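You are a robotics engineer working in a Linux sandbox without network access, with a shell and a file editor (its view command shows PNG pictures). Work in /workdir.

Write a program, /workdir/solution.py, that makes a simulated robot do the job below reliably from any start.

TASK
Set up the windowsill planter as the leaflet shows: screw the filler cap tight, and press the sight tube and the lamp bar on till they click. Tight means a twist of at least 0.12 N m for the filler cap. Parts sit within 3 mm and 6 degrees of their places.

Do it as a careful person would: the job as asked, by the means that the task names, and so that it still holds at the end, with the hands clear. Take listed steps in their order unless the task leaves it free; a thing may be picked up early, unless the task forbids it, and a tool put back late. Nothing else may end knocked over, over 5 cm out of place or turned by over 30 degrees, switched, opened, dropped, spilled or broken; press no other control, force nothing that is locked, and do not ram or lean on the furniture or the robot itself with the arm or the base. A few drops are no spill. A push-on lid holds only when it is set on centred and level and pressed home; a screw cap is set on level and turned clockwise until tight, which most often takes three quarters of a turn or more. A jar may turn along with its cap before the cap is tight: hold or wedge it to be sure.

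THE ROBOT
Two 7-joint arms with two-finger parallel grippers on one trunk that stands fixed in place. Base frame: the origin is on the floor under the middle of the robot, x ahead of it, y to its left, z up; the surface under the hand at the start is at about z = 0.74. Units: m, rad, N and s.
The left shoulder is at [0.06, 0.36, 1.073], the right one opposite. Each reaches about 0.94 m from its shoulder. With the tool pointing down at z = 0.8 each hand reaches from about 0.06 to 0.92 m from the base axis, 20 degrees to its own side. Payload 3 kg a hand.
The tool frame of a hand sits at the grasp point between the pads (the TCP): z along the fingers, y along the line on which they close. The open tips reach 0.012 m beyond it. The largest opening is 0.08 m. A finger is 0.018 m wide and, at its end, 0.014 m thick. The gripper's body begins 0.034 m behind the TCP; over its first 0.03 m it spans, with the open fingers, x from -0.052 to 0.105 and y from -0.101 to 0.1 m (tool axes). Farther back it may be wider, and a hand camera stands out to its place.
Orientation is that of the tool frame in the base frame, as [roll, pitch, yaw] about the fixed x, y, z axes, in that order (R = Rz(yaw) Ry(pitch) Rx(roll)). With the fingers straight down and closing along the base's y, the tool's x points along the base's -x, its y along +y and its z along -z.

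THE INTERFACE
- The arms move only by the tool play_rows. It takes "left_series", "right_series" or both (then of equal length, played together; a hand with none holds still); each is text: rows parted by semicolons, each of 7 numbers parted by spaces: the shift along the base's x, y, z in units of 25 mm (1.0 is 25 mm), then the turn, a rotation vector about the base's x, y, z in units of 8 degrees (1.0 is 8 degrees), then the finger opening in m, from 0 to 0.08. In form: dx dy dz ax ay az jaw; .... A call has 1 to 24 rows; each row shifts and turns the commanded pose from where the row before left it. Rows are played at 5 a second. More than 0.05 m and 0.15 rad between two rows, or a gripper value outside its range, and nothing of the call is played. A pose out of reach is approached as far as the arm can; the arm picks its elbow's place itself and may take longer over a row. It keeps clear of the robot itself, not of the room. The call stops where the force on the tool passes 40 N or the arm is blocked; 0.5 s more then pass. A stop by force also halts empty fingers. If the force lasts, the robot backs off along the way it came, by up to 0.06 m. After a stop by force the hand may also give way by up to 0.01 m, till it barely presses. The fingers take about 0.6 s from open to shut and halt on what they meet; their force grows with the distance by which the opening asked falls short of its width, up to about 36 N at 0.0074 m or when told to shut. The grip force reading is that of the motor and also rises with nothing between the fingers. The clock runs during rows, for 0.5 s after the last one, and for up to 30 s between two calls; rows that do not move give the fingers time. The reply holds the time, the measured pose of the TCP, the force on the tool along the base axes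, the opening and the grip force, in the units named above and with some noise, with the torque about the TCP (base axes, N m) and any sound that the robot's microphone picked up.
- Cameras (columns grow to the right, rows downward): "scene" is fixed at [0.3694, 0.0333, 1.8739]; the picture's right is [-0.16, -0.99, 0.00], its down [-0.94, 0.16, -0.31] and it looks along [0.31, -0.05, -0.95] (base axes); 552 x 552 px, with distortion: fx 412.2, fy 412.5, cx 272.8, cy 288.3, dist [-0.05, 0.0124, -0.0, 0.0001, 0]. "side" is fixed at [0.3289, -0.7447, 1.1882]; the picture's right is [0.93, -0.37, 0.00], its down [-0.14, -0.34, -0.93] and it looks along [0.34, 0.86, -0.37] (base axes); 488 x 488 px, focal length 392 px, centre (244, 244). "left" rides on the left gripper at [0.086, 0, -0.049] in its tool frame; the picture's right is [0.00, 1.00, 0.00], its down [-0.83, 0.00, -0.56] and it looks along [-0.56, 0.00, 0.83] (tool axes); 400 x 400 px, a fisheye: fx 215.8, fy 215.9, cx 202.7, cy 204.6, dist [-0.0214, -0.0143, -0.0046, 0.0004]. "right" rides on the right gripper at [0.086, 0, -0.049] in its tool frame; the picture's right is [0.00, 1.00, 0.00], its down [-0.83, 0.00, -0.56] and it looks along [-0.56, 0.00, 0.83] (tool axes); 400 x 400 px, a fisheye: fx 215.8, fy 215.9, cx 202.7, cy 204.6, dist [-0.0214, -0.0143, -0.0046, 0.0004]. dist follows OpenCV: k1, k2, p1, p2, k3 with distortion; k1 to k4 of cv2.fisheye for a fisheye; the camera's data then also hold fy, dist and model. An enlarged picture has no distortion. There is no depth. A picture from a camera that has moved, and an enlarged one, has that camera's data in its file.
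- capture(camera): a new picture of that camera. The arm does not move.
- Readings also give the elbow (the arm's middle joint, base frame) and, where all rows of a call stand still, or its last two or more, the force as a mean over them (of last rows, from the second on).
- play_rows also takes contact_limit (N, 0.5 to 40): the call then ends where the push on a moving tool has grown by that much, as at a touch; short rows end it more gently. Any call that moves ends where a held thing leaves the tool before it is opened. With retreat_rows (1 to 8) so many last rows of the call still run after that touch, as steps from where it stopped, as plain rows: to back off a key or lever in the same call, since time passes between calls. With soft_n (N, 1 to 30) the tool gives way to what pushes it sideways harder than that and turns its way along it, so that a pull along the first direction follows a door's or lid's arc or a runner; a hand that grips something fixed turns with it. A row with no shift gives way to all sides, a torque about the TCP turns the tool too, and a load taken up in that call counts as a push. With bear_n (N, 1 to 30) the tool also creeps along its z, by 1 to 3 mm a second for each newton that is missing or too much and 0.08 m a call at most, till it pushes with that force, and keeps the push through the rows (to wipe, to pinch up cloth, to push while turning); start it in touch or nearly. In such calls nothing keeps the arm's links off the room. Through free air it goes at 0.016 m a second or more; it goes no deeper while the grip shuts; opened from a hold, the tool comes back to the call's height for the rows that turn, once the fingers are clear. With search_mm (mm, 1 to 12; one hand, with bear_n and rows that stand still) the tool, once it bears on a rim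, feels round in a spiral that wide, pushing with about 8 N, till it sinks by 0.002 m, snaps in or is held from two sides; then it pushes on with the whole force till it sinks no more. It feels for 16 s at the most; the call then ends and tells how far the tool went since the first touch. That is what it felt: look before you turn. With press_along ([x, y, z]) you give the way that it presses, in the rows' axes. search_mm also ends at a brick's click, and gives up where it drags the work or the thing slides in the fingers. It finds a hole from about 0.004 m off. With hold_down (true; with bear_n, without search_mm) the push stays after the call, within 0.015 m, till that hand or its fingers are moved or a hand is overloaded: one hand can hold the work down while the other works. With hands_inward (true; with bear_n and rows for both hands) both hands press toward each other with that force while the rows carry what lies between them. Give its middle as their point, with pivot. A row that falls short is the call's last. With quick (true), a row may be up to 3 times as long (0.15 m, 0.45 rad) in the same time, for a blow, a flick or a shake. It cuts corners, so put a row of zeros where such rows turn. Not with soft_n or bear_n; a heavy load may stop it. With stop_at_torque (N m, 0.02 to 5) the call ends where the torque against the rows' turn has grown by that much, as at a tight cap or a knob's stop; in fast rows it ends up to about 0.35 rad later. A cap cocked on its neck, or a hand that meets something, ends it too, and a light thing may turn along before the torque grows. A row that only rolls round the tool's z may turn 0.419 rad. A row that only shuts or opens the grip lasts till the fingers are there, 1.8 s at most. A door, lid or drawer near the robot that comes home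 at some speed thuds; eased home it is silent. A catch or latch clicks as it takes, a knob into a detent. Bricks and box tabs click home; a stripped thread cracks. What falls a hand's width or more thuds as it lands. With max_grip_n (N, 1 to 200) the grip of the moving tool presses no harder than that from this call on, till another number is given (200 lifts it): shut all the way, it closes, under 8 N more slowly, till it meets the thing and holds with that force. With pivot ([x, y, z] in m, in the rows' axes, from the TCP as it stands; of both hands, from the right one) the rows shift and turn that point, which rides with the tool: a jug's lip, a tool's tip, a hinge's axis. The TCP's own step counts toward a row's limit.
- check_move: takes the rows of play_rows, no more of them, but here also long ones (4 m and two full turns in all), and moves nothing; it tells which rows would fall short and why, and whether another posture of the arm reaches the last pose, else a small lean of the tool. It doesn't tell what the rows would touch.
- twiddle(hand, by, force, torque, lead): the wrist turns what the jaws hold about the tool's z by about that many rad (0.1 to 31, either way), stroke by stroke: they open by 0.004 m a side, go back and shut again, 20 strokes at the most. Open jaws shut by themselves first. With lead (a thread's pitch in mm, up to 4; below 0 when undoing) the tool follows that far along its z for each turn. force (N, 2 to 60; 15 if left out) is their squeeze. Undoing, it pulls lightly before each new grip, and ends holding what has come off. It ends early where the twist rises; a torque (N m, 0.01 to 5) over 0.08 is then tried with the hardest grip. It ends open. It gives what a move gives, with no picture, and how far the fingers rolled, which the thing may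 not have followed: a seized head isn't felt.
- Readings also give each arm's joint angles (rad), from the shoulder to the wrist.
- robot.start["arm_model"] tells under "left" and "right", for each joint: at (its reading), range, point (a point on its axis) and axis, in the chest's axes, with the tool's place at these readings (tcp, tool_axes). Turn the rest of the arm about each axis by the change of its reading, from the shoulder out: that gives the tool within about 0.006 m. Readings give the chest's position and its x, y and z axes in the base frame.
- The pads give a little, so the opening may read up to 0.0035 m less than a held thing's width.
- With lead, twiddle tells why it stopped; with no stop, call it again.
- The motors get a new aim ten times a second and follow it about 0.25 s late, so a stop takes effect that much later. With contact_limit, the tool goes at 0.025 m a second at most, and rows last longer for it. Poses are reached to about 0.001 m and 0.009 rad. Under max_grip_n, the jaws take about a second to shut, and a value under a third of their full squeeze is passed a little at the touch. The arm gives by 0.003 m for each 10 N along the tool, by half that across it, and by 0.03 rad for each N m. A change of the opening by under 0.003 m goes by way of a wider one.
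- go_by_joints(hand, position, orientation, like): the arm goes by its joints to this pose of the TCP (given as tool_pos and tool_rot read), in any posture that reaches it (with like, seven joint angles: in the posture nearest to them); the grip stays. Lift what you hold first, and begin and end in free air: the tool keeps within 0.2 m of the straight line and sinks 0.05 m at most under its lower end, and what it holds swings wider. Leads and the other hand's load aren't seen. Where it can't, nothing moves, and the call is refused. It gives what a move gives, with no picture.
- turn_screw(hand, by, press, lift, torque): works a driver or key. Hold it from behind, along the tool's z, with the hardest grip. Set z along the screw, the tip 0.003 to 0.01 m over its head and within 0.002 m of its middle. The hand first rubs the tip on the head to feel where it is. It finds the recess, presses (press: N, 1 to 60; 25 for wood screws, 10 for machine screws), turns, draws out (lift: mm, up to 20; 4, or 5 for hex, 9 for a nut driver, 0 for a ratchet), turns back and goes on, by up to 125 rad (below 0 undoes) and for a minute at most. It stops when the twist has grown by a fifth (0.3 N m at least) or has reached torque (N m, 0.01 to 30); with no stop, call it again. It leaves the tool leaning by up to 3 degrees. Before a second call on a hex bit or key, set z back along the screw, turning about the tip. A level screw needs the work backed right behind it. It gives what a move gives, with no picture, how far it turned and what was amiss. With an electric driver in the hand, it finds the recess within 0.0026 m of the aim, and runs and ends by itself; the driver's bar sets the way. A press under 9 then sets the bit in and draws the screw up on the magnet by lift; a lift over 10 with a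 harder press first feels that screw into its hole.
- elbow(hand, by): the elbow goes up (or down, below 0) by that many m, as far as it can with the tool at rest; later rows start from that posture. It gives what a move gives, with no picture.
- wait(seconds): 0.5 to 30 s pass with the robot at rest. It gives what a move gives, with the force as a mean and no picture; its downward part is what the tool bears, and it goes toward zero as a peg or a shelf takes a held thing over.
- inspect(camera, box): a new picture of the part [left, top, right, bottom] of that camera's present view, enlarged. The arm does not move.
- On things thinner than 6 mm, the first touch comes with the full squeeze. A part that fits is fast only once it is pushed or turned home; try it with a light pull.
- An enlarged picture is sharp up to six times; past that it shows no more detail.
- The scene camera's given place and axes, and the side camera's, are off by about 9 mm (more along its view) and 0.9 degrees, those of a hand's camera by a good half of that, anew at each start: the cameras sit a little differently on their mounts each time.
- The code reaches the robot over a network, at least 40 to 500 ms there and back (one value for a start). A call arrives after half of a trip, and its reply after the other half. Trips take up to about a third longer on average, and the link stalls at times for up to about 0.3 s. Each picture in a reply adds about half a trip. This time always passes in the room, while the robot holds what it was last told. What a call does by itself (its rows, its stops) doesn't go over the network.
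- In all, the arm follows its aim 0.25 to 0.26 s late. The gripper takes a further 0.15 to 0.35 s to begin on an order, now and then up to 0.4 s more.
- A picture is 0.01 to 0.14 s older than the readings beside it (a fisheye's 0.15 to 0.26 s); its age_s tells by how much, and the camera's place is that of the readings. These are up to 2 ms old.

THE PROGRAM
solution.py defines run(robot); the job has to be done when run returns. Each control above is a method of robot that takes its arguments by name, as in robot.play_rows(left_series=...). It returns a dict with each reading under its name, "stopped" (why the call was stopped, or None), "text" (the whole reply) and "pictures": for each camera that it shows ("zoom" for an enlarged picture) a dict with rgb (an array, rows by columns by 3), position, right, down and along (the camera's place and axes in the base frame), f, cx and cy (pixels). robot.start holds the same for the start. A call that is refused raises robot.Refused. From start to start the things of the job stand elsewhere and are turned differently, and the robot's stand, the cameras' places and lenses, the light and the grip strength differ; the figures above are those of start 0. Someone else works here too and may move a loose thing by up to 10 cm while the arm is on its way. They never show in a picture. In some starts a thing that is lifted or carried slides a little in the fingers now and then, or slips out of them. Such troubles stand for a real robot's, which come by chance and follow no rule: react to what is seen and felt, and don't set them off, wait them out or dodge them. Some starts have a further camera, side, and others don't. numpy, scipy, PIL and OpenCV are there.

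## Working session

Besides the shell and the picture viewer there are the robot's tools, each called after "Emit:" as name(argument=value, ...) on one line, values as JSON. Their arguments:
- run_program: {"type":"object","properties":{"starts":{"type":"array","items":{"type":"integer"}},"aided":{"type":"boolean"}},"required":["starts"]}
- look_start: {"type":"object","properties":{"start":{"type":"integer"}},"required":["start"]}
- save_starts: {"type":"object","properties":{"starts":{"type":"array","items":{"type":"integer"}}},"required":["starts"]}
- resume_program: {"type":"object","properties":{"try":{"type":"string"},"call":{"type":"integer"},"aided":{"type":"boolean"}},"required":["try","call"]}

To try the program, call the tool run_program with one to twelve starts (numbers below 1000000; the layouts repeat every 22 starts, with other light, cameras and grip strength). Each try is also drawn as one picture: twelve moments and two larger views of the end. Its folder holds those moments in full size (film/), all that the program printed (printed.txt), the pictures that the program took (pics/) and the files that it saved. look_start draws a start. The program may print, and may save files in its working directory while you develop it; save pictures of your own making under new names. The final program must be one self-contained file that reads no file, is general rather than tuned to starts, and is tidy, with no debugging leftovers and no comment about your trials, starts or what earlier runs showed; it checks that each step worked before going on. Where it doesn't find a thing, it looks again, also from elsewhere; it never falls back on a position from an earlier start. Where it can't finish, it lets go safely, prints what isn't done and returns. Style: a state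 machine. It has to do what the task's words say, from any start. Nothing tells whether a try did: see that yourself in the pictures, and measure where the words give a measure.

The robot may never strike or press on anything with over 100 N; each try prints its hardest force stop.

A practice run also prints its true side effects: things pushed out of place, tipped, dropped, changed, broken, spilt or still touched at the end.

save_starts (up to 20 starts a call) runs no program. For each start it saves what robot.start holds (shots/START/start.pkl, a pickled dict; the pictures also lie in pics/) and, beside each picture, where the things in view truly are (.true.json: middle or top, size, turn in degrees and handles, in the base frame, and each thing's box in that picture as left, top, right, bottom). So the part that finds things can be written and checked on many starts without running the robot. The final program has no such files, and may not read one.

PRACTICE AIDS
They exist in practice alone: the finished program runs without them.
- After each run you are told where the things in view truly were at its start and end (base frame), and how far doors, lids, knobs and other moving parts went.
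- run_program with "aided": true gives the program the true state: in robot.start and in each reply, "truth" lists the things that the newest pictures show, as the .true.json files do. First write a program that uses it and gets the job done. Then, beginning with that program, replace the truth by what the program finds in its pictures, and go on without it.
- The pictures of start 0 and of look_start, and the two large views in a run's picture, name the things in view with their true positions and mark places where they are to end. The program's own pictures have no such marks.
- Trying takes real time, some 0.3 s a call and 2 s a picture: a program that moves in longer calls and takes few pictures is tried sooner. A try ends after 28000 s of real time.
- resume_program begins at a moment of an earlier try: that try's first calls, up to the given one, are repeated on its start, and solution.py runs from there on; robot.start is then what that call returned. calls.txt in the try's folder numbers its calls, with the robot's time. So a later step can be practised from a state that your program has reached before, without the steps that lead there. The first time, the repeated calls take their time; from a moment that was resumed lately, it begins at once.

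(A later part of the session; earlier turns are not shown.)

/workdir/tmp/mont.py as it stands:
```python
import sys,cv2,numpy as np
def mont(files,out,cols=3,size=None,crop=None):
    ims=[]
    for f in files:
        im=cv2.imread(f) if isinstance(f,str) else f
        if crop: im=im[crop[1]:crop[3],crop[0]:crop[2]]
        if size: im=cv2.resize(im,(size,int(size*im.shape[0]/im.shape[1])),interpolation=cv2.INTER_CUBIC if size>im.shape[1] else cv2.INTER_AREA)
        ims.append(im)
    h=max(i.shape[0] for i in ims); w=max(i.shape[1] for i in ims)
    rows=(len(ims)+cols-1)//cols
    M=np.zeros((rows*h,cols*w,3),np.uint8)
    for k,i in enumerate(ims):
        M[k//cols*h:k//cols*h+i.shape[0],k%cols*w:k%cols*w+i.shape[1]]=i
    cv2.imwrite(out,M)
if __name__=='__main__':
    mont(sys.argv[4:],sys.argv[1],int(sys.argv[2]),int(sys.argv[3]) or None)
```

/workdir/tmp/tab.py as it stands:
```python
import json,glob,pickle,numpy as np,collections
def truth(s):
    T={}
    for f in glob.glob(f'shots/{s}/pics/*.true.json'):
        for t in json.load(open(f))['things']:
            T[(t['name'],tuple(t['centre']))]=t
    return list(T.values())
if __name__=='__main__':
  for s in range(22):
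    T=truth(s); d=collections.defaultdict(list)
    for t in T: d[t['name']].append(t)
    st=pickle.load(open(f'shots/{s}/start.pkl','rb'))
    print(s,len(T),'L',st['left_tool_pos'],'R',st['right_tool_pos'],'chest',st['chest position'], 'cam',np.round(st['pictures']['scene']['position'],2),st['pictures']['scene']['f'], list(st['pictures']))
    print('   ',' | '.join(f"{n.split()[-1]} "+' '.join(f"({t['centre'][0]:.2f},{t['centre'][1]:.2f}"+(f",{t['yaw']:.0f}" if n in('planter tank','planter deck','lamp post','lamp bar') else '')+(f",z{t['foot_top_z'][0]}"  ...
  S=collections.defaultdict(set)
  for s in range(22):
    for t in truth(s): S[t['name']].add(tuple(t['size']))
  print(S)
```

```bash
cd /workdir; cat dev/b_view.py dev/c_find.py; cat tmp/lib.py
```

```text
# ---------------------------------------------------------------- measuring by outlines

MOUNT_SPREAD = vec(0.005, 0.005, 0.007, 0.012, 0.012, 0.012)


class View:
    """A picture and the place of its camera, corrected by what is known of the mount."""

    def __init__(self, picture, mount=np.zeros(6)):
        self.rgb = np.asarray(picture["rgb"], np.float32)
        u, _, vt = np.linalg.svd(np.array([picture[key] for key in ("right", "down", "along")], float).T)
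        self.given = Frame(vec(*picture["position"]), u @ vt)
        self.camera = self.given.nudged(mount)
        self.focal = vec(picture["f"], picture.get("fy", picture["f"]))
        self.centre = vec(picture["cx"], picture["cy"]) - 0.5
        self.size = vec(*self.rgb.shape[1::-1])
        self.fisheye = picture.get("model") == "fisheye"
        self.bend = vec(*picture.get("dist", np.zeros(5)))
        self.smooth = cv2.GaussianBlur(self.rgb, (0, 0), 0.8)
        self.screens, self.fields = [], {}

    def project(self, points):
        local = self.camera.into(points)
        if self.fisheye:
            side = np.linalg.norm(local[..., :2], axis=-1, keepdims=True) + 1e-12
            angle = np.arctan2(side, local[..., 2:])
            spread = np.polyval([*self.bend[3::-1], 1], np.minimum(angle, 1.5) ** 2)
            flat = local[..., :2] / side * angle * spread
        else:
            flat = local[..., :2] / np.maximum(local[..., 2:], 1e-3)
            square = np.minimum(np.sum(flat ** 2, -1, keepdims=True), 2)
            flat = flat * np.polyval([*self.bend[[4, 1, 0]], 1], square)
        return flat * self.focal + self.centre

    def pixel(self, point):
        """The width of a pixel at a point."""
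        return norm(point - self.camera.p) / self.focal[0]

    def shows(self, pixels):
        inside = np.all((pixels > 3) & (pixels < self.size - 4), axis=-1)
        if self.fisheye:
            inside &= np.linalg.norm(pixels - self.centre, axis=-1) < 0.6 * self.size[0]
        return inside

    def box(self, points, margin):
        """A square within the picture that holds some points."""
        pixels = np.clip(self.project(points), 0, self.size - 1)
        side = min(np.ptp(pixels, axis=0).max() + 2 * margin, self.size.min() - 1)
        corner = np.clip((pixels.min(0) + pixels.max(0) - side) / 2, 0, self.size - 1 - side)
        return [int(value) for value in (*corner, *corner + int(side))]

    def behind(self, things):
        """The same view, of which some things are known to hide a part."""
        view = copy.copy(self)
        view.screens = self.screens + [(solid, thing.frame) for thing in things for solid in BULK[thing.kind]]
        return view

    def edge_field(self, blur):
        """Strength (0 to 1) and doubled direction of the edge at each pixel."""
        blur = 1.4 ** round(np.log(blur) / np.log(1.4))
        if blur not in self.fields:
            soft = cv2.GaussianBlur(self.rgb, (0, 0), blur)
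            gx, gy = (cv2.Sobel(soft, -1, *order) * blur / 8 for order in ((1, 0), (0, 1)))
            total = np.sum(gx * gx + gy * gy, 2) + (0.02 * (soft.mean(2) + 30)) ** 2
            self.fields[blur] = np.dstack([np.sum(gx * gx - gy * gy, 2), 2 * np.sum(gx * gy, 2)]) / total[..., None]
        return self.fields[blur]


def sample(image, pixels):
    pixels = pixels.astype(np.float32)
    return cv2.remap(image, pixels[..., 0], pixels[..., 1], cv2.INTER_LINEAR, borderMode=cv2.BORDER_REPLICATE)


class Shadow:
    """The convex patch that a solid covers as seen from a camera."""

    def __init__(self, solid, frame, camera):
        self.eye = camera.p
        self.points = frame.out(solid.points)
        rays = unit(self.points - self.eye)
        ahead = unit(rays.mean(0))
        across = unit(np.cross(ahead, vec(0.6, 0.79, 0.1)))
        flat = rays @ np.array([across, np.cross(ahead, across)]).T / np.maximum(rays @ ahead, 0.02)[:, None]
        self.rim = cv2.convexHull(flat.astype(np.float32), returnPoints=False)[:, 0]
        self.rays = rays[self.rim]
        walls = unit(np.cross(self.rays, np.roll(self.rays, -1, 0)))
        self.walls = walls * -np.sign(walls @ ahead)[:, None]

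    def covers(self, points, margin):
        return np.max((points - self.eye) @ self.walls.T, axis=1) < margin

    def border(self, spacing):
        """Points along the rim, that angle apart, and the rim's direction at each."""
        steps = np.linalg.norm(np.roll(self.rays, -1, 0) - self.rays, axis=1)
        ends = np.cumsum(steps)
        along = np.arange(spacing / 2, ends[-1], spacing)
        index = np.searchsorted(ends, along)
        start = self.points[self.rim]
        run = (np.roll(start, -1, 0) - start)[index]
        return start[index] + run * (1 - (ends[index] - along) / steps[index])[:, None], unit(run)


def outline(view, solids, frame):
    """The visible edges of a shape: points in its own frame, their pixels and their normals."""
    shadows = [Shadow(solid, frame, view.camera) for solid in solids]
    length = sum(np.linalg.norm(np.diff(shadow.rays, axis=0), axis=1).sum() for shadow in shadows)
    screens = [Shadow(solid, place, view.camera) for solid, place in view.screens]
    points, runs = [], []
    for solid, shadow in zip(solids, shadows):
        border, run = shadow.border(max(length / 260, 1.5 / view.focal[0]))
        keep = view.shows(view.project(border))
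        for other, patch in zip(solids, shadows):
            if other is solid or other.colour is None:
                continue
            if other.colour == "hole":
                if solid.colour == "hole" and norm(other.at - solid.at) < 0.001:
                    keep &= patch.covers(border, 0.0)
            elif other.colour == solid.colour or (other.high > solid.high + 0.0043 and other.colour != "clear"):
                keep &= ~patch.covers(border, 0.0005)
        if solid.colour is None:
            inward = -4 * view.pixel(frame.p)
            keep &= np.any([patch.covers(border, inward) for patch in shadows], axis=0)
        for patch in screens:
            keep &= ~patch.covers(border, 0.0015)
        points.append(border[keep])
        runs.append(run[keep])
    points, runs = np.vstack(points), np.vstack(runs)
    pixels = view.project(points)
    tangents = unit(view.project(points + 1e-4 * runs) - pixels)
    return frame.into(points), pixels, tangents[:, ::-1] * (1, -1)


def match(view, solids, frame, ranges):
    """Tries a shape at all nudges within ranges (6-vectors); gives the best frame and its edge score."""
    points, pixels, normals = outline(view, solids, frame)
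    if len(points) < 12:
        return frame, 0.0
    slopes = [(view.project(frame.nudged(1e-3 * reach).out(points)) - pixels) / 1e-3 for reach in ranges]
    spans = [np.abs(slope).max() for slope in slopes]
    blur = max(1.0, (np.prod(spans) / 500) ** (1 / len(spans)), max(spans) / 25)
    steps = [np.linspace(-1, 1, 2 * int(np.ceil(span / blur)) + 1) for span in spans]
    shares = np.array(list(itertools.product(*steps)))
    tried = pixels + np.tensordot(shares, slopes, 1)
    doubled = np.column_stack([normals[:, 0] ** 2 - normals[:, 1] ** 2, 2 * normals.prod(1)])
    scores = np.mean(np.sum(sample(view.edge_field(blur), tried) * doubled, 2), 1)
    best = np.argmax(scores - 0.02 * np.sum(shares ** 2, 1))
    return frame.nudged(shares[best] @ ranges), float(scores[best])


def edges_near(view, pixels, normals, reach):
    """The nearest clear edge along each normal: its pixel and a weight."""
    steps = np.arange(-reach - 1.5, reach + 1.51, 0.5)
    line = pixels[:, None] + steps[:, None] * normals[:, None]
    along = (normals[:, ::-1] * (1, -1))[:, None]
    colours = sum(sample(view.smooth, line + k * along) for k in (-2, -1, 0, 1, 2)) / 5
    slope = np.linalg.norm(colours[:, 2:] - colours[:, :-2], axis=2)
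    before, here, after = slope[:, :-2], slope[:, 1:-1], slope[:, 2:]
    offsets = steps[2:-2]
    worth = (here >= before) * (here > after) * np.minimum(here, 20) * np.exp(-(offsets / reach) ** 2)
    pick = np.arange(len(pixels)), worth.argmax(1)
    between = 0.25 * (before - after) / np.minimum(before - 2 * here + after, -1e-6)
    strength = here[pick] / (0.012 * (colours.mean((1, 2)) + 30))
    weight = (worth[pick] > 0) * np.clip((strength - 1) / 2, 0, 1)
    return pixels + (offsets[pick[1]] + np.clip(between[pick], -0.5, 0.5))[:, None] * normals, weight


def refine(views, solids, frame, ways, firsts=None, mount=None):
    """Fits a shape's outline to the edges in the views; ways are the nudges that it may well be off by.

    firsts are separate first guesses for the views. A mount, where given, is fitted too, in place.
    Gives the frame and the share of the outline that lies on an edge.
    """
    count = len(ways)
    state = np.concatenate([np.zeros(count), np.zeros(0) if mount is None else mount / MOUNT_SPREAD])
    support = 0.0

    def placed(values):
        if mount is not None:
            for view in views:
                view.camera = view.given.nudged(values[count:] * MOUNT_SPREAD)
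        return frame.nudged(values[:count] @ ways)

    for number, reach in enumerate((0.003, 0.002, 0.0013, 0.001, 0.001)):
        now, seen = placed(state), []
        for index, view in enumerate(views):
            points, pixels, normals = outline(view, solids, firsts[index] if firsts and not number else now)
            if len(points) >= 8:
                size = view.pixel(now.out(points.mean(0)))
                span = max(reach / size, reach * 1500)
                found, weight = edges_near(view, pixels, normals, span)
                seen.append((view, points, found, normals / span, weight, np.full(len(points), span * size)))
        if not seen:
            return frame, 0.0

        def misfit(values):
            at = placed(values)
            return np.concatenate([np.sum((view.project(at.out(points)) - found) * normals, 1)
                                   for view, points, found, normals, *_ in seen])

        weight, scale = (np.concatenate(column) for column in list(zip(*seen))[4:])
        error = misfit(state)
        slopes = np.column_stack([(misfit(state + 1e-3 * way) - error) / 1e-3 for way in np.eye(len(state))])
        trust = weight * 40 * len(seen) / len(weight) * (scale / 0.0004) ** 2
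        step = np.zeros(len(state))
        for attempt in range(8):
            doubt = 1 if firsts and number + attempt == 0 else (1 + ((error + slopes @ step) / 0.45) ** 2) ** 2
            normal = slopes.T @ (slopes * (trust / doubt)[:, None]) + np.eye(len(state))
            step = -np.linalg.solve(normal, slopes.T @ (trust / doubt * error) + state)
        state += step
        support = float(np.mean(np.minimum(2 * weight, 1) * (np.abs(error + slopes @ step) < 0.6)))
    if mount is not None:
        mount[:] = state[count:] * MOUNT_SPREAD
    return placed(state), support


def locate(views, solids, frame, ways, slack):
    """Matches a shape in the first view within the slack nudges, then refines it in all."""
    rough, _ = match(views[0], solids, frame, slack)
    return refine(views, solids, rough, ways)


# ---------------------------------------------------------------- finding by colour

# Ranges of log(red / green), log(blue / green) and log(brightness), each against the wood's.
COLOURS = {
    "white": ((-0.25, -0.08), (0.14, 0.33), (-0.25, 2)),
    "red": ((0.42, 2), (-0.02, 0.5), (-1.5, 1)),
    "orange": ((0.13, 0.48), (-0.7, -0.02), (-0.8, 0.6)),
    "green": ((-0.8, -0.35), (-0.3, 0.1), (-1.2, -0.1)),
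    "leaf": ((-0.62, -0.28), (-0.45, -0.01), (-0.38, 0.7)),
    "dark": ((-0.27, 0.07), (0.06, 0.36), (-3, -0.36)),
    "yellow": ((-0.18, 0.04), (-0.5, -0.16), (-0.8, 0.4)),
    "wood": ((-0.08, 0.12), (-0.12, 0.1), (-0.7, 0.6)),
    "blue": ((-0.52, -0.27), (0.35, 0.65), (-0.7, 0.5)),
}
LEAFLET_SLOPE = np.radians(60)
HALF_TURN = upright(0, 0, 0, np.pi)


def wood_colour(views):
    colours = np.vstack([view.smooth[::4, ::4].reshape(-1, 3) for view in views])
    red, green, blue = np.log(colours + 8).T
    woody = (abs(red - green - 0.26) < 0.18) & (abs(blue - green + 0.35) < 0.2) & (green > 4)
    return np.median(colours[woody] if woody.any() else colours, axis=0)


def colour_shares(colours, wood, name):
    """How well each colour belongs to the named class, from 0 to 1."""
    red, green, blue = np.moveaxis(np.log((colours + 8) / (wood + 8)), -1, 0)
    traits = red - green, blue - green, (red + green + blue) / 3
    if name == "clear":
        near = 1 - np.hypot(traits[0] + 0.22, traits[1] - 0.27) / 0.55
        rough = cv2.blur(np.abs(traits[2] - cv2.blur(traits[2], (11, 11))), (11, 11))
        return 2 * np.prod(np.clip([near, 2 - np.abs(traits[2] - 0.02) / 0.17, 2 - rough / 0.05], 0, 1), axis=0)
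    inside = np.min([np.minimum(trait - low, high - trait) for trait, (low, high) in zip(traits, COLOURS[name])], 0)
    return np.clip(0.5 + inside / 0.06, 0, 1)


class Overhead(View):
    """Pictures from one place, redrawn as if the camera looked straight down on a part of the table."""

    def __init__(self, views, wood, low, high, grain=0.0015):
        eye = views[0].camera.p
        xs, ys = (np.arange(high[i], low[i], -grain) for i in (0, 1))
        ground = np.stack(np.broadcast_arrays(xs[:, None], ys[None], TABLE), -1)
        rgb = np.full(ground.shape, wood, np.float32)
        for view in views:
            pixels = view.project(ground)
            seen = view.shows(pixels)
            for solid, place in view.screens:
                seen[seen] = ~Shadow(solid, place, view.camera).covers(ground[seen], 0.008)
            rgb[seen] = sample(view.rgb, pixels)[seen]
        super().__init__(dict(rgb=rgb, position=eye, right=(0, -1, 0), down=(-1, 0, 0), along=-UP,
                              f=(eye[2] - TABLE) / grain,
                              cx=(ys[0] - eye[1]) / grain + 0.5, cy=(xs[0] - eye[0]) / grain + 0.5))
        self.wood, self.ground, self.grain, self.shares = wood, ground, grain, {}

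    def share(self, colour):
        if colour not in self.shares:
            self.shares[colour] = colour_shares(self.rgb, self.wood, colour).astype(np.float32)
        return self.shares[colour]

    def bare(self, points):
        """Whether nothing but wood is seen under and around some points."""
        middle = points.mean(0)
        flat = np.vstack([points, points + 0.02 * unit((points - middle) * (1, 1, 0))])
        return sample(self.share("wood"), self.project(flat * (1, 1, 0) + TABLE * UP)[None]).mean() > 0.93

    def layer(self, colour, z, coarse):
        """A colour class as it would lie at height z, on every coarse-th point of the ground."""
        share = cv2.blur(self.share(colour), (coarse | 1, coarse | 1))
        return sample(share, self.project(self.ground[::coarse, ::coarse] + (z - TABLE) * UP))

    def response(self, solids, rest, coarse):
        """For each ground point, how well the colours say that the shape rests there like that."""
        grain = self.grain * coarse
        reach = max(np.abs(rest.out(solid.points)[:, :2]).max() for solid in solids)
        band = int(round((0.007 + 0.06 * reach) / grain))
        middle = int(reach / grain) + band + 2
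        stencil = np.zeros((2 * middle + 1,) * 2, np.uint8)
        colours = sorted({solid.colour for solid in solids} & {"clear", *COLOURS})
        heights = {colour: [] for colour in colours}
        marks = {None: 99, "hole": 0, **{colour: mark for mark, colour in enumerate(colours, 1)}}
        for solid in sorted(solids, key=lambda solid: ((solid.colour == "hole") - (solid.colour is None), solid.high)):
            points = rest.out(solid.points)
            hull = cv2.convexHull(np.int32(16 * (middle - points[:, 1::-1] / grain)))
            cv2.fillConvexPoly(stencil, hull, marks.get(solid.colour, 0), shift=4)
            heights.get(solid.colour, []).append(points[:, 2].mean())
        answers = []
        for colour in colours:
            inner = np.float32(stencil == marks[colour])
            outer = cv2.dilate(inner, cv2.getStructuringElement(cv2.MORPH_ELLIPSE, (2 * band + 1,) * 2)) - inner
            outer[stencil == marks[None]] = 0
            if inner.any() and (colour != "clear" or len(colours) == 1):
                answers.append(cv2.filter2D(self.layer(colour, np.mean(heights[colour]), coarse), -1,
                                            inner / inner.sum() - outer / outer.sum()))
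        return np.mean(answers, 0)

    def search(self, kind, rests, allowed=lambda frame: True, count=6):
        """The likeliest places of a shape, best first, as (worth, frame)."""
        solids = SHAPES[kind]
        span = max(solid.half.max() for solid in solids if solid.colour)
        coarse = 4 if span > 0.05 else 1
        answers = np.array([self.response(solids, rest, coarse) for rest in rests])
        ground = self.ground[::coarse, ::coarse] * (1, 1, 0)
        rim = int(0.02 / self.grain / coarse)
        best = np.pad(answers.max(0)[rim:-rim, rim:-rim], rim)
        peaks = np.argwhere((best == cv2.dilate(best, np.ones((9, 9)))) & (best > 0.12))
        clutter = cv2.blur(np.linalg.norm(self.edge_field(1), axis=2), (41, 41)) if kind == "tube" else 0 * best
        slack, swivel = 0.008 + 0.08 * span, 0.09 * (len(rests) > 1)
        found = []
        for row, column in sorted(peaks.tolist(), key=lambda peak: -best[tuple(peak)])[:200]:
            frame = rests[answers[:, row, column].argmax()].moved(ground[row, column])
            if len(found) < count and allowed(frame):
                guesses = [frame, frame @ HALF_TURN] if kind in ("tank", "deck") else [frame]
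                frame, edges = max((match(self, solids, guess, freedoms(guess, x=slack, y=slack, yaw=swivel))
                                    for guess in guesses), key=lambda answer: answer[1])
                found.append((edges + best[row, column] - 1.2 * max(clutter[row, column] - 0.5, 0), frame))
        return sorted(found, key=lambda entry: -entry[0])


def standing(kind):
    """The ways in which a shape may stand on the table, at the base frame's origin."""
    if kind == "leaflet":
        return [Frame(TABLE * UP, about_z(yaw - np.pi / 2) @ turn((LEAFLET_SLOPE, 0, 0))) for yaw in (-0.1, 0, 0.1)]
    whole = {"tank": 2, "deck": 2, "bar": 2, "yellow tray": 1, "blue tray": 1}.get(kind, 0.01) * np.pi
    return [upright(0, 0, TABLE + 0.002, yaw) for yaw in np.arange(0, whole, np.pi / 20)]


@dataclass(eq=False)
class Thing:
    kind: str
    frame: Frame

    @property
    def skin(self):
        return self.frame.out(SKIN[self.kind])

    def near(self, point, margin):
        """Whether a point lies over or under the thing, or within a margin of that."""
        hull = cv2.convexHull(self.skin[:, :2].astype(np.float32))
        return cv2.pointPolygonTest(hull, (float(point[0]), float(point[1])), True) > -margin


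# In the order of searching: the plainest things first.
SOUGHT = ("deck", "bar", "leaflet", "yellow tray", "blue tray", "pot", "float", "cap", "dome", "seedling", "post", "tube")


def recognise(overhead, wanted, known=()):
    """Finds so many things of each kind where none of the known ones stands."""
    things = list(known)

    def free(frame):
        return frame.p[0] < 1.02 and not any(thing.near(frame.p, 0.008) for thing in things if "tray" not in thing.kind)

    for kind, count in wanted.items():
        allowed = (lambda frame: True) if "tray" in kind else free
        tries = 30 if kind == "tube" else 3 * count + 2
        for worth, frame in overhead.search(kind, standing(kind), allowed, tries) if count else ():
            if count and worth > 0.9 and allowed(frame):
                things.append(Thing(kind, frame))
                count -= 1
    return things[len(known):]
import pickle,glob,json,sys,time,os
os.chdir('/workdir'); sys.path.insert(0,'tmp')
from mont import mont
for _f in sorted(glob.glob('dev/[a-f]_*.py')): exec(compile(open(_f).read(),_f,'exec'))
np.set_printoptions(suppress=True,precision=2,linewidth=170)
SETS={22:'019',34:'020',36:'020',38:'020',43:'020'}
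def data(s):
    D=pickle.load(open(f'runs/{SETS[s]}_start{s}/data.pkl','rb'))
    for d in D: d['pic']['rgb']=cv2.imdecode(d['jpg'],1)
    return D
def load(f):
    d=json.load(open(f[:-4]+'.json')); d['rgb']=cv2.imread(f)[:,:,::-1].copy(); return d
def kind_of(t): return t['name'].split()[-1]
def true_frame(t):
    f=upright(*t['centre'][:2],t['foot_top_z'][0],np.radians(t['yaw']))
    return f@Frame(vec(0,-.0126,0)) if kind_of(t)=='tank' else f
def draw(v,items,k=2):
    im=cv2.resize(v.rgb[:,:,::-1].astype(np.uint8),None,fx=k,fy=k,interpolation=cv2.INTER_CUBIC)
    for solids,f in items:
        for u in outline(v,solids,f)[1]: cv2.circle(im,tuple(np.round(((u+.5)*k-.5)*16).astype(int).tolist()),10,(0,255,255),-1,cv2.LINE_AA,4)
    return im
def views_of(ds,mount=np.zeros(6)):
    out=[]
    for d in ds:
        v=View(d['pic'],mount); v.screens=[(s,Frame(*d['tool'])@BACKWARD) for s in finger_blocks(round(1000*d["width"]))+HAND_BODY]; out.append(v)
    return out
def calib(D,hand,show=False):
    tank=[true_frame(t) for t in D[0]['truth'] if kind_of(t)=='tank'][0]
    V=views_of([d for d in D if d['tag']=='cal' and d['hand']==hand]); S=SHAPES['tank']; fs=[]
    for v in V:
        f,sc=match(v,S,tank,each_of(freedoms(.02,.02,yaw=.05))); f,su=refine([v],S,f,freedoms(.01,.01,.01,.02,.02,.05)); fs.append(f)
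    m=np.zeros(6); f,su=refine(V,S,fs[0].raised(TABLE-fs[0].p[2]) if 0 else upright(*fs[0].p[:2],TABLE,fs[0].yaw),freedoms(.02,.02,yaw=.05),fs,m)
    if show: print(hand,'mount',m*1000,'tank err',(f.p-tank.p)*1000,'yaw %.2f'%np.degrees(f.yaw),'sup %.2f'%su)
    return m,f,V
def mounts(s):
    fn=f'tmp/mount{s}.pkl'
    if not os.path.exists(fn):
        D=data(s); S=SHAPES['tank']; out={}
        tank=[true_frame(t) for t in D[0]['truth'] if kind_of(t)=='tank'][0]
        for h in HANDS:
            m,f,V=calib(D,h)
            W=[v for v in views_of([d for d in D if d['tag']=='wide' and d['hand']==h],m) if len(outline(v,S,f)[0])>150]
            for _ in range(2): f,su=refine(V+W,S,f,freedoms(.02,.02,yaw=.05),None,m)
            out[h]=(m,f.p-tank.p)
        pickle.dump(out,open(fn,'wb'))
    return pickle.load(open(fn,'rb'))
def crop(v,f,S,size=400):
    px=outline(v,S,f)[1]
    if not len(px): return np.zeros((size,size,3),np.uint8)
    c=(px.min(0)+px.max(0))/2; r=(px.max(0)-px.min(0)).max()*.6+4; k=size/2/r
    M=np.array([[k,0,size/2-k*c[0]],[0,k,size/2-k*c[1]]]); im=cv2.warpAffine(v.rgb[:,:,::-1].astype(np.uint8),M,(size,size),flags=cv2.INTER_CUBIC)
    for u in px[::2]: cv2.circle(im,tuple(np.round((M@[*u,1])*16).astype(int).tolist()),12,(0,255,255),-1,cv2.LINE_AA,4)
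    return im
import tab
TILES=[22,34,36,38,43,25,26,27,29,37,41]
def folder(s): return f"runs/{'019' if s==22 else '020'}_start{s}"
def tiles(s): return [load(f) for f in sorted(glob.glob(folder(s)+'/pics/*_zoom.png'))[:6]]
def scene_of(s): return load(sorted(glob.glob(folder(s)+'/pics/*_scene.png'))[1])
def truth_of(s):
    if s in SETS: return data(s)[0]['truth']
    return tab.truth(s%22)
```

```bash
cd /workdir/runs; grep -H "mount " 024_start*/log.txt | awk 'NR%3!=0' | cut -c1-150; ls 024_start48 024_start48/pics | head -40; python3 ../tmp/mont.py /workdir/tmp/m1.png 4 400 $(for s in 48 49 51 60; do ls 024_start$s/pics/*right.png | sed -n 2p; done) $(for s in 48 49 51 60; do ls 024_start$s/pics/*left.png | sed -n 2p; done)
```

```text
024_start44/log.txt:  mount right [  0.    1.1  -4.2 -13.9  -1.7   1.7] drift [-5.7 17.2  0. ] err [-2.1  0.4  0.5] tilt 0.0/0 yaw 0.3
024_start44/log.txt:  mount left [-1.7  0.7 -1.   3.3  6.   1.5] drift [-5.7 17.2  0. ] err [-1.4 -0.3  0.5] tilt 0.0/0 yaw 0.4
024_start44/log.txt:     #200 the torque grew by the amount asked; the commanded pose is now the mea   F [0.  0.9 1.1] z0.8226
024_start44/log.txt:  mount right [  0.    1.1  -4.2 -13.9  -1.7   1.7] drift [-5.7 17.2  0. ] err [-2.4  1.4  0.5] tilt 0.0/0 yaw 1.1
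024_start44/log.txt:  mount left [-1.7  0.7 -1.   3.3  6.   1.5] drift [-5.7 17.2  0. ] err [-2.4  1.4  0.5] tilt 0.0/0 yaw 1.1
024_start44/log.txt:  mount left [-1.7  0.7 -1.   3.3  6.   1.5] drift [-5.7 17.2  0. ] err [-2.4  1.4  0.5] tilt 0.0/0 yaw 1.1
024_start44/log.txt:  mount left [-1.7  0.7 -1.   3.3  6.   1.5] drift [-5.7 17.2  0. ] err [-2.4  1.4  0.5] tilt 0.0/0 yaw 1.1
024_start44/log.txt:  mount left [-1.7  0.7 -1.   3.3  6.   1.5] drift [-5.7 17.2  0. ] err [-2.4  1.4  0.5] tilt 0.0/0 yaw 1.1
024_start44/log.txt:  mount left [-1.7  0.7 -1.   3.3  6.   1.5] drift [-5.7 17.2  0. ] err [-2.4  1.4  0.5] tilt 0.0/0 yaw 1.1
024_start44/log.txt:  mount left [-1.7  0.7 -1.   3.3  6.   1.5] drift [-5.7 17.2  0. ] err [-2.4  1.4  0.5] tilt 0.0/0 yaw 1.1
024_start44/log.txt:  mount left [-1.7  0.7 -1.   3.3  6.   1.5] drift [-5.7 17.2  0. ] err [-2.4  1.4  0.5] tilt 0.0/0 yaw 1.1
024_start44/log.txt:  mount left [-1.7  0.7 -1.   3.3  6.   1.5] drift [-5.7 17.2  0. ] err [-2.4  1.4  0.5] tilt 0.0/0 yaw 1.1
024_start48/log.txt:  mount left [ 2.  -4.6 -2.3  7.7 -1.6 -2.7] drift [ -9.7 -17.8   0. ] err [-18.5 -16.4   0.5] tilt 0.0/0 yaw 0.4
024_start48/log.txt:  mount left [ 2.  -4.6 -2.3  7.7 -1.6 -2.7] drift [ -9.7 -17.8   0. ] err [-18.5 -16.4   0.5] tilt 0.0/0 yaw 0.4
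024_start48/log.txt:  mount left [ 2.  -4.6 -2.3  7.7 -1.6 -2.7] drift [ -9.7 -17.8   0. ] err [-22.3 -15.5   0.5] tilt 0.0/0 yaw 0.4
024_start48/log.txt:  mount left [ 2.  -4.6 -2.3  7.7 -1.6 -2.7] drift [ -9.7 -17.8   0. ] err [-22.3 -15.5   0.5] tilt 0.0/0 yaw 0.4
024_start48/log.txt:  mount left [ 2.  -4.6 -2.3  7.7 -1.6 -2.7] drift [ -9.7 -17.8   0. ] err [-19.5 -16.4   0.5] tilt 0.0/0 yaw -0.4
024_start48/log.txt:  mount left [ 2.  -4.6 -2.3  7.7 -1.6 -2.7] drift [ -9.7 -17.8   0. ] err [-19.5 -16.4   0.5] tilt 0.0/0 yaw -0.4
024_start48/log.txt:  mount left [ 2.  -4.6 -2.3  7.7 -1.6 -2.7] drift [ -9.7 -17.8   0. ] err [-19.5 -16.4   0.5] tilt 0.0/0 yaw -0.4
024_start48/log.txt:  mount left [ 2.  -4.6 -2.3  7.7 -1.6 -2.7] drift [ -9.7 -17.8   0. ] err [-19.5 -16.4   0.5] tilt 0.0/0 yaw -0.4
024_start48/log.txt:  mount left [ 2.  -4.6 -2.3  7.7 -1.6 -2.7] drift [ -9.7 -17.8   0. ] err [-19.5 -16.4   0.5] tilt 0.0/0 yaw -0.4
024_start48/log.txt:  mount left [ 2.  -4.6 -2.3  7.7 -1.6 -2.7] drift [ -9.7 -17.8   0. ] err [-19.5 -16.4   0.5] tilt 0.0/0 yaw -0.4
024_start49/log.txt:  mount right [-2.   5.4 -8.   5.2 -1.1 -5.6] drift [ -3.4 -13.1   0. ] err [ 18.1 -17.4   0.5] tilt 0.0/0 yaw 0.3
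024_start49/log.txt:  mount left [ 4.2  4.2 -2.2  5.3  2.8  6.9] drift [ -3.4 -13.1   0. ] err [ 18.6 -16.5   0.5] tilt 0.0/0 yaw 0.1
024_start49/log.txt:     #212 the torque grew by the amount asked; the commanded pose is now the mea   F [ 0.2  0.2 -0.2] z0.8213
024_start49/log.txt:  mount left [ 4.2  4.2 -2.2  5.3  2.8  6.9] drift [ -3.4 -13.1   0. ] err [ 20.5 -15.4   0.5] tilt 0.0/0 yaw 0.4
024_start49/log.txt:  mount right [-2.   5.4 -8.   5.2 -1.1 -5.6] drift [ -3.4 -13.1   0. ] err [ 20.5 -17.4   0.5] tilt 0.0/0 yaw 0.4
024_start49/log.txt:  mount right [-2.   5.4 -8.   5.2 -1.1 -5.6] drift [ -3.4 -13.1   0. ] err [ 20.5 -17.4   0.5] tilt 0.0/0 yaw 0.4
024_start49/log.txt:  mount right [-2.   5.4 -8.   5.2 -1.1 -5.6] drift [ -3.4 -13.1   0. ] err [ 20.5 -17.4   0.5] tilt 0.0/0 yaw 0.4
024_start49/log.txt:  mount right [-2.   5.4 -8.   5.2 -1.1 -5.6] drift [ -3.4 -13.1   0. ] err [ 20.5 -17.4   0.5] tilt 0.0/0 yaw 0.4
024_start49/log.txt:  mount right [-2.   5.4 -8.   5.2 -1.1 -5.6] drift [ -3.4 -13.1   0. ] err [ 20.5 -17.4   0.5] tilt 0.0/0 yaw 0.4
024_start49/log.txt:  mount right [-2.   5.4 -8.   5.2 -1.1 -5.6] drift [ -3.4 -13.1   0. ] err [ 20.5 -17.4   0.5] tilt 0.0/0 yaw 0.4
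024_start49/log.txt:  mount right [-2.   5.4 -8.   5.2 -1.1 -5.6] drift [ -3.4 -13.1   0. ] err [ 20.5 -17.4   0.5] tilt 0.0/0 yaw 0.4
024_start49/log.txt:  mount right [-2.   5.4 -8.   5.2 -1.1 -5.6] drift [ -3.4 -13.1   0. ] err [ 20.5 -17.4   0.5] tilt 0.0/0 yaw 0.4
024_start51/log.txt:  mount left [-0.7  3.9 -1.   6.4 -5.5 -2.7] drift [-4.  -5.5  0. ] err [19.9 13.5  0.5] tilt 0.0/0 yaw -0.3
024_start51/log.txt:  mount left [-0.7  3.9 -1.   6.4 -5.5 -2.7] drift [-4.  -5.5  0. ] err [19.9 13.5  0.5] tilt 0.0/0 yaw -0.3
024_start51/log.txt:     #227 the torque grew by the amount asked; the commanded pose is now the mea   F [-1.   1.3 -0.5] z0.8212
024_start51/log.txt:  mount right [-2.4  1.1 -4.4 14.2 -2.3 -5.9] drift [-4.  -5.5  0. ] err [17.3 12.3  0.5] tilt 0.0/0 yaw 0.3
024_start53/log.txt:  mount left [ 2.8  2.  -7.1  5.6  1.5  2.1] drift [-21.1 -22.7   0. ] err [-0.8 -0.8  0.5] tilt 0.0/0 yaw -0.1
024_start53/log.txt:  mount left [ 2.8  2.  -7.1  5.6  1.5  2.1] drift [-21.1 -22.7   0. ] err [-0.8 -0.8  0.5] tilt 0.0/0 yaw -0.1
024_start53/log.txt:  mount right [ 4.6  1.9  6.9 -1.8  7.4  0.4] drift [-21.1 -22.7   0. ] err [-0.3 -1.   0.5] tilt 0.0/0 yaw -0.0
024_start53/log.txt:  mount right [ 4.6  1.9  6.9 -1.8  7.4  0.4] drift [-21.1 -22.7   0. ] err [-0.3 -3.   0.5] tilt 0.0/0 yaw -0.0
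024_start53/log.txt:  mount right [ 4.6  1.9  6.9 -1.8  7.4  0.4] drift [-21.1 -22.7   0. ] err [ 0.6 -2.   0.5] tilt 0.0/0 yaw -0.0
024_start53/log.txt:  mount right [ 4.6  1.9  6.9 -1.8  7.4  0.4] drift [-21.1 -22.7   0. ] err [ 0.6 -2.   0.5] tilt 0.0/0 yaw -0.0
024_start53/log.txt:  mount right [ 4.6  1.9  6.9 -1.8  7.4  0.4] drift [-21.1 -22.7   0. ] err [ 0.6 -2.   0.5] tilt 0.0/0 yaw -0.0
024_start53/log.txt:  mount right [ 4.6  1.9  6.9 -1.8  7.4  0.4] drift [-21.1 -22.7   0. ] err [ 0.6 -2.   0.5] tilt 0.0/0 yaw -0.0
024_start53/log.txt:  mount right [ 4.6  1.9  6.9 -1.8  7.4  0.4] drift [-21.1 -22.7   0. ] err [ 0.6 -2.   0.5] tilt 0.0/0 yaw -0.0
024_start53/log.txt:  mount right [ 4.6  1.9  6.9 -1.8  7.4  0.4] drift [-21.1 -22.7   0. ] err [ 0.6 -2.   0.5] tilt 0.0/0 yaw -0.0
024_start53/log.txt:  mount right [ 4.6  1.9  6.9 -1.8  7.4  0.4] drift [-21.1 -22.7   0. ] err [ 0.6 -2.   0.5] tilt 0.0/0 yaw -0.0
024_start55/log.txt:  mount right [ 1.9  1.7 -4.   0.3 -8.4  4.6] drift [-6.4  1.2  0. ] err [1.3 0.1 0.5] tilt 0.0/0 yaw -0.1
024_start55/log.txt:  mount left [  8.   -1.   17.5  -3.9   5.7 -14.2] drift [-6.4  1.2  0. ] err [-0.1 -0.5  0.5] tilt 0.0/0 yaw 0.1
024_start55/log.txt:     #214 the torque grew by the amount asked; the commanded pose is now the mea   F [ 0.8 -0.2 -0.6] z0.8215
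024_start58/log.txt:  mount right [-0.2  0.2 -0.  -0.3 -6.7 -1.7] drift [ -2.8 -36.9   0. ] err [-1.2  0.1  0.5] tilt 0.0/0 yaw 0.0
024_start58/log.txt:  mount left [-0.6 -2.9 -3.1 -2.6  9.6  3.7] drift [ -2.8 -36.9   0. ] err [-0.2 -0.3  0.5] tilt 0.0/0 yaw 0.1
024_start59/log.txt:  mount right [  1.9  -0.4 -15.2   9.9   1.6  -9.2] drift [-6. 33.  0.] err [0.  0.3 0.5] tilt 0.0/0 yaw 0.4
024_start59/log.txt:  mount left [ 4.2  1.7 -8.   3.5 -1.7  2. ] drift [-6. 33.  0.] err [-0.1 -0.5  0.5] tilt 0.0/0 yaw 0.4
024_start59/log.txt:     #203 the torque grew by the amount asked; the commanded pose is now the mea   F [-1.   0.5  1.5] z0.8218
024_start60/log.txt:  mount right [ 0.9 -6.   1.7 -3.3  1.7 -1.8] drift [-19.   -8.1   0. ] err [0.7 0.9 0.5] tilt 0.0/0 yaw -0.1
024_start60/log.txt:  mount left [ 6.8 -5.9  1.7 -0.   5.1 -1.3] drift [-19.   -8.1   0. ] err [-23.6  -0.9   0.5] tilt 0.0/0 yaw -0.2
024_start60/log.txt:  mount left [ 6.8 -5.9  1.7 -0.   5.1 -1.3] drift [-19.   -8.1   0. ] err [-23.6   0.8   0.5] tilt 0.0/0 yaw 0.7
024_start60/log.txt:  mount left [ 6.8 -5.9  1.7 -0.   5.1 -1.3] drift [-19.   -8.1   0. ] err [-24.7   3.2   0.5] tilt 0.0/0 yaw 0.3
024_start60/log.txt:  mount left [ 6.8 -5.9  1.7 -0.   5.1 -1.3] drift [-19.   -8.1   0. ] err [-24.7   3.2   0.5] tilt 0.0/0 yaw 0.3
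024_start60/log.txt:  mount left [ 6.8 -5.9  1.7 -0.   5.1 -1.3] drift [-19.   -8.1   0. ] err [-24.7   3.2   0.5] tilt 0.0/0 yaw 0.3
024_start60/log.txt:  mount left [ 6.8 -5.9  1.7 -0.   5.1 -1.3] drift [-19.   -8.1   0. ] err [-24.7   3.2   0.5] tilt 0.0/0 yaw 0.3
024_start60/log.txt:  mount left [ 6.8 -5.9  1.7 -0.   5.1 -1.3] drift [-19.   -8.1   0. ] err [-24.7   3.2   0.5] tilt 0.0/0 yaw 0.3
024_start60/log.txt:  mount left [ 6.8 -5.9  1.7 -0.   5.1 -1.3] drift [-19.   -8.1   0. ] err [-24.7   3.2   0.5] tilt 0.0/0 yaw 0.3
024_start60/log.txt:  mount left [ 6.8 -5.9  1.7 -0.   5.1 -1.3] drift [-19.   -8.1   0. ] err [-24.7   3.2   0.5] tilt 0.0/0 yaw 0.3
024_start60/log.txt:  mount left [ 6.8 -5.9  1.7 -0.   5.1 -1.3] drift [-19.   -8.1   0. ] err [-24.7   3.2   0.5] tilt 0.0/0 yaw 0.3
024_start61/log.txt:  mount right [-0.8 -0.7  7.6  2.7  4.8 -1.3] drift [  1.  -11.4   0. ] err [1.6 0.3 0.5] tilt 0.0/0 yaw 0.1
024_start61/log.txt:  mount left [ 1.5 -0.1 -1.4  9.2 -8.7  2.1] drift [  1.  -11.4   0. ] err [0.4 0.3 0.5] tilt 0.0/0 yaw 0.2
024_start64/log.txt:  mount right [-1.2  2.2 -0.5  5.2  8.7 -1.7] drift [-6.8  5.1  0. ] err [-1.2  0.1  0.5] tilt 0.0/0 yaw -0.1
024_start64/log.txt:  mount left [ 4.2 -2.7 -8.4 -8.6 -0.8 -0. ] drift [-6.8  5.1  0. ] err [-0.2 -0.1  0.5] tilt 0.0/0 yaw 0.1
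024_start64/log.txt:     #217 the torque grew by the amount asked; the commanded pose is now the mea   F [0.3 0.  0.5] z0.8226
024_start64/log.txt:  mount left [ 4.2 -2.7 -8.4 -8.6 -0.8 -0. ] drift [-6.8  5.1  0. ] err [-2.7  0.1  0.5] tilt 0.0/0 yaw -0.3
024_start64/log.txt:  mount left [ 4.2 -2.7 -8.4 -8.6 -0.8 -0. ] drift [-6.8  5.1  0. ] err [-2.7  0.1  0.5] tilt 0.0/0 yaw -0.3
024_start64/log.txt:  mount left [ 4.2 -2.7 -8.4 -8.6 -0.8 -0. ] drift [-6.8  5.1  0. ] err [-2.7  0.1  0.5] tilt 0.0/0 yaw -0.3
024_start64/log.txt:  mount left [ 4.2 -2.7 -8.4 -8.6 -0.8 -0. ] drift [-6.8  5.1  0. ] err [-2.7  0.1  0.5] tilt 0.0/0 yaw -0.3
024_start64/log.txt:  mount left [ 4.2 -2.7 -8.4 -8.6 -0.8 -0. ] drift [-6.8  5.1  0. ] err [-2.7  0.1  0.5] tilt 0.0/0 yaw -0.3
024_start64/log.txt:  mount left [ 4.2 -2.7 -8.4 -8.6 -0.8 -0. ] drift [-6.8  5.1  0. ] err [-2.7  0.1  0.5] tilt 0.0/0 yaw -0.3
024_start64/log.txt:  mount left [ 4.2 -2.7 -8.4 -8.6 -0.8 -0. ] drift [-6.8  5.1  0. ] err [-2.7  0.1  0.5] tilt 0.0/0 yaw -0.3
024_start64/log.txt:  mount left [ 4.2 -2.7 -8.4 -8.6 -0.8 -0. ] drift [-6.8  5.1  0. ] err [-2.7  0.1  0.5] tilt 0.0/0 yaw -0.3
024_start64/log.txt:  mount left [ 4.2 -2.7 -8.4 -8.6 -0.8 -0. ] drift [-6.8  5.1  0. ] err [-2.7  0.1  0.5] tilt 0.0/0 yaw -0.3
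024_start65/log.txt:  mount left [-4.1  4.   2.6 -6.4 -4.3 -9.8] drift [-17.    2.2   0. ] err [-0.4 -0.3  0.5] tilt 0.0/0 yaw -0.2
024_start65/log.txt:  mount left [-4.1  4.   2.6 -6.4 -4.3 -9.8] drift [-17.    2.2   0. ] err [-0.4 -0.3  0.5] tilt 0.0/0 yaw -0.2
024_start65/log.txt:  mount left [-4.1  4.   2.6 -6.4 -4.3 -9.8] drift [-17.    2.2   0. ] err [-2.2  2.6  0.5] tilt 0.0/0 yaw -0.7
024_start65/log.txt:  mount right [ 0.5  4.   3.4 -3.3 -4.8 -5.1] drift [-17.    2.2   0. ] err [-2.2  1.6  0.5] tilt 0.0/0 yaw -0.7
024_start65/log.txt:  mount right [ 0.5  4.   3.4 -3.3 -4.8 -5.1] drift [-17.    2.2   0. ] err [-2.2  1.6  0.5] tilt 0.0/0 yaw -0.7
024_start65/log.txt:  mount right [ 0.5  4.   3.4 -3.3 -4.8 -5.1] drift [-17.    2.2   0. ] err [-2.2  1.6  0.5] tilt 0.0/0 yaw -0.7
024_start65/log.txt:  mount right [ 0.5  4.   3.4 -3.3 -4.8 -5.1] drift [-17.    2.2   0. ] err [-2.2  1.6  0.5] tilt 0.0/0 yaw -0.7
024_start65/log.txt:  mount right [ 0.5  4.   3.4 -3.3 -4.8 -5.1] drift [-17.    2.2   0. ] err [-2.2  1.6  0.5] tilt 0.0/0 yaw -0.7
024_start65/log.txt:  mount right [ 0.5  4.   3.4 -3.3 -4.8 -5.1] drift [-17.    2.2   0. ] err [-2.2  1.6  0.5] tilt 0.0/0 yaw -0.7
024_start65/log.txt:  mount right [ 0.5  4.   3.4 -3.3 -4.8 -5.1] drift [-17.    2.2   0. ] err [-2.2  1.6  0.5] tilt 0.0/0 yaw -0.7
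024_start65/log.txt:  mount right [ 0.5  4.   3.4 -3.3 -4.8 -5.1] drift [-17.    2.2   0. ] err [-2.2  1.6  0.5] tilt 0.0/0 yaw -0.7
024_start48:
calls.log
calls.txt
film
film.png
fits.pkl
log.txt
pics
printed.txt
solution.py

024_start48/pics:
000_left.json
000_left.png
000_right.json
000_right.png
000_scene.json
000_scene.png
000_side.json
000_side.png
004_scene.json
004_scene.png
005_zoom.json
005_zoom.png
006_zoom.json
006_zoom.png
007_zoom.json
007_zoom.png
008_zoom.json
008_zoom.png
009_zoom.json
009_zoom.png
010_zoom.json
010_zoom.png
013_right.json
013_right.png
015_right.json
015_right.png
018_right.json
018_right.png
```

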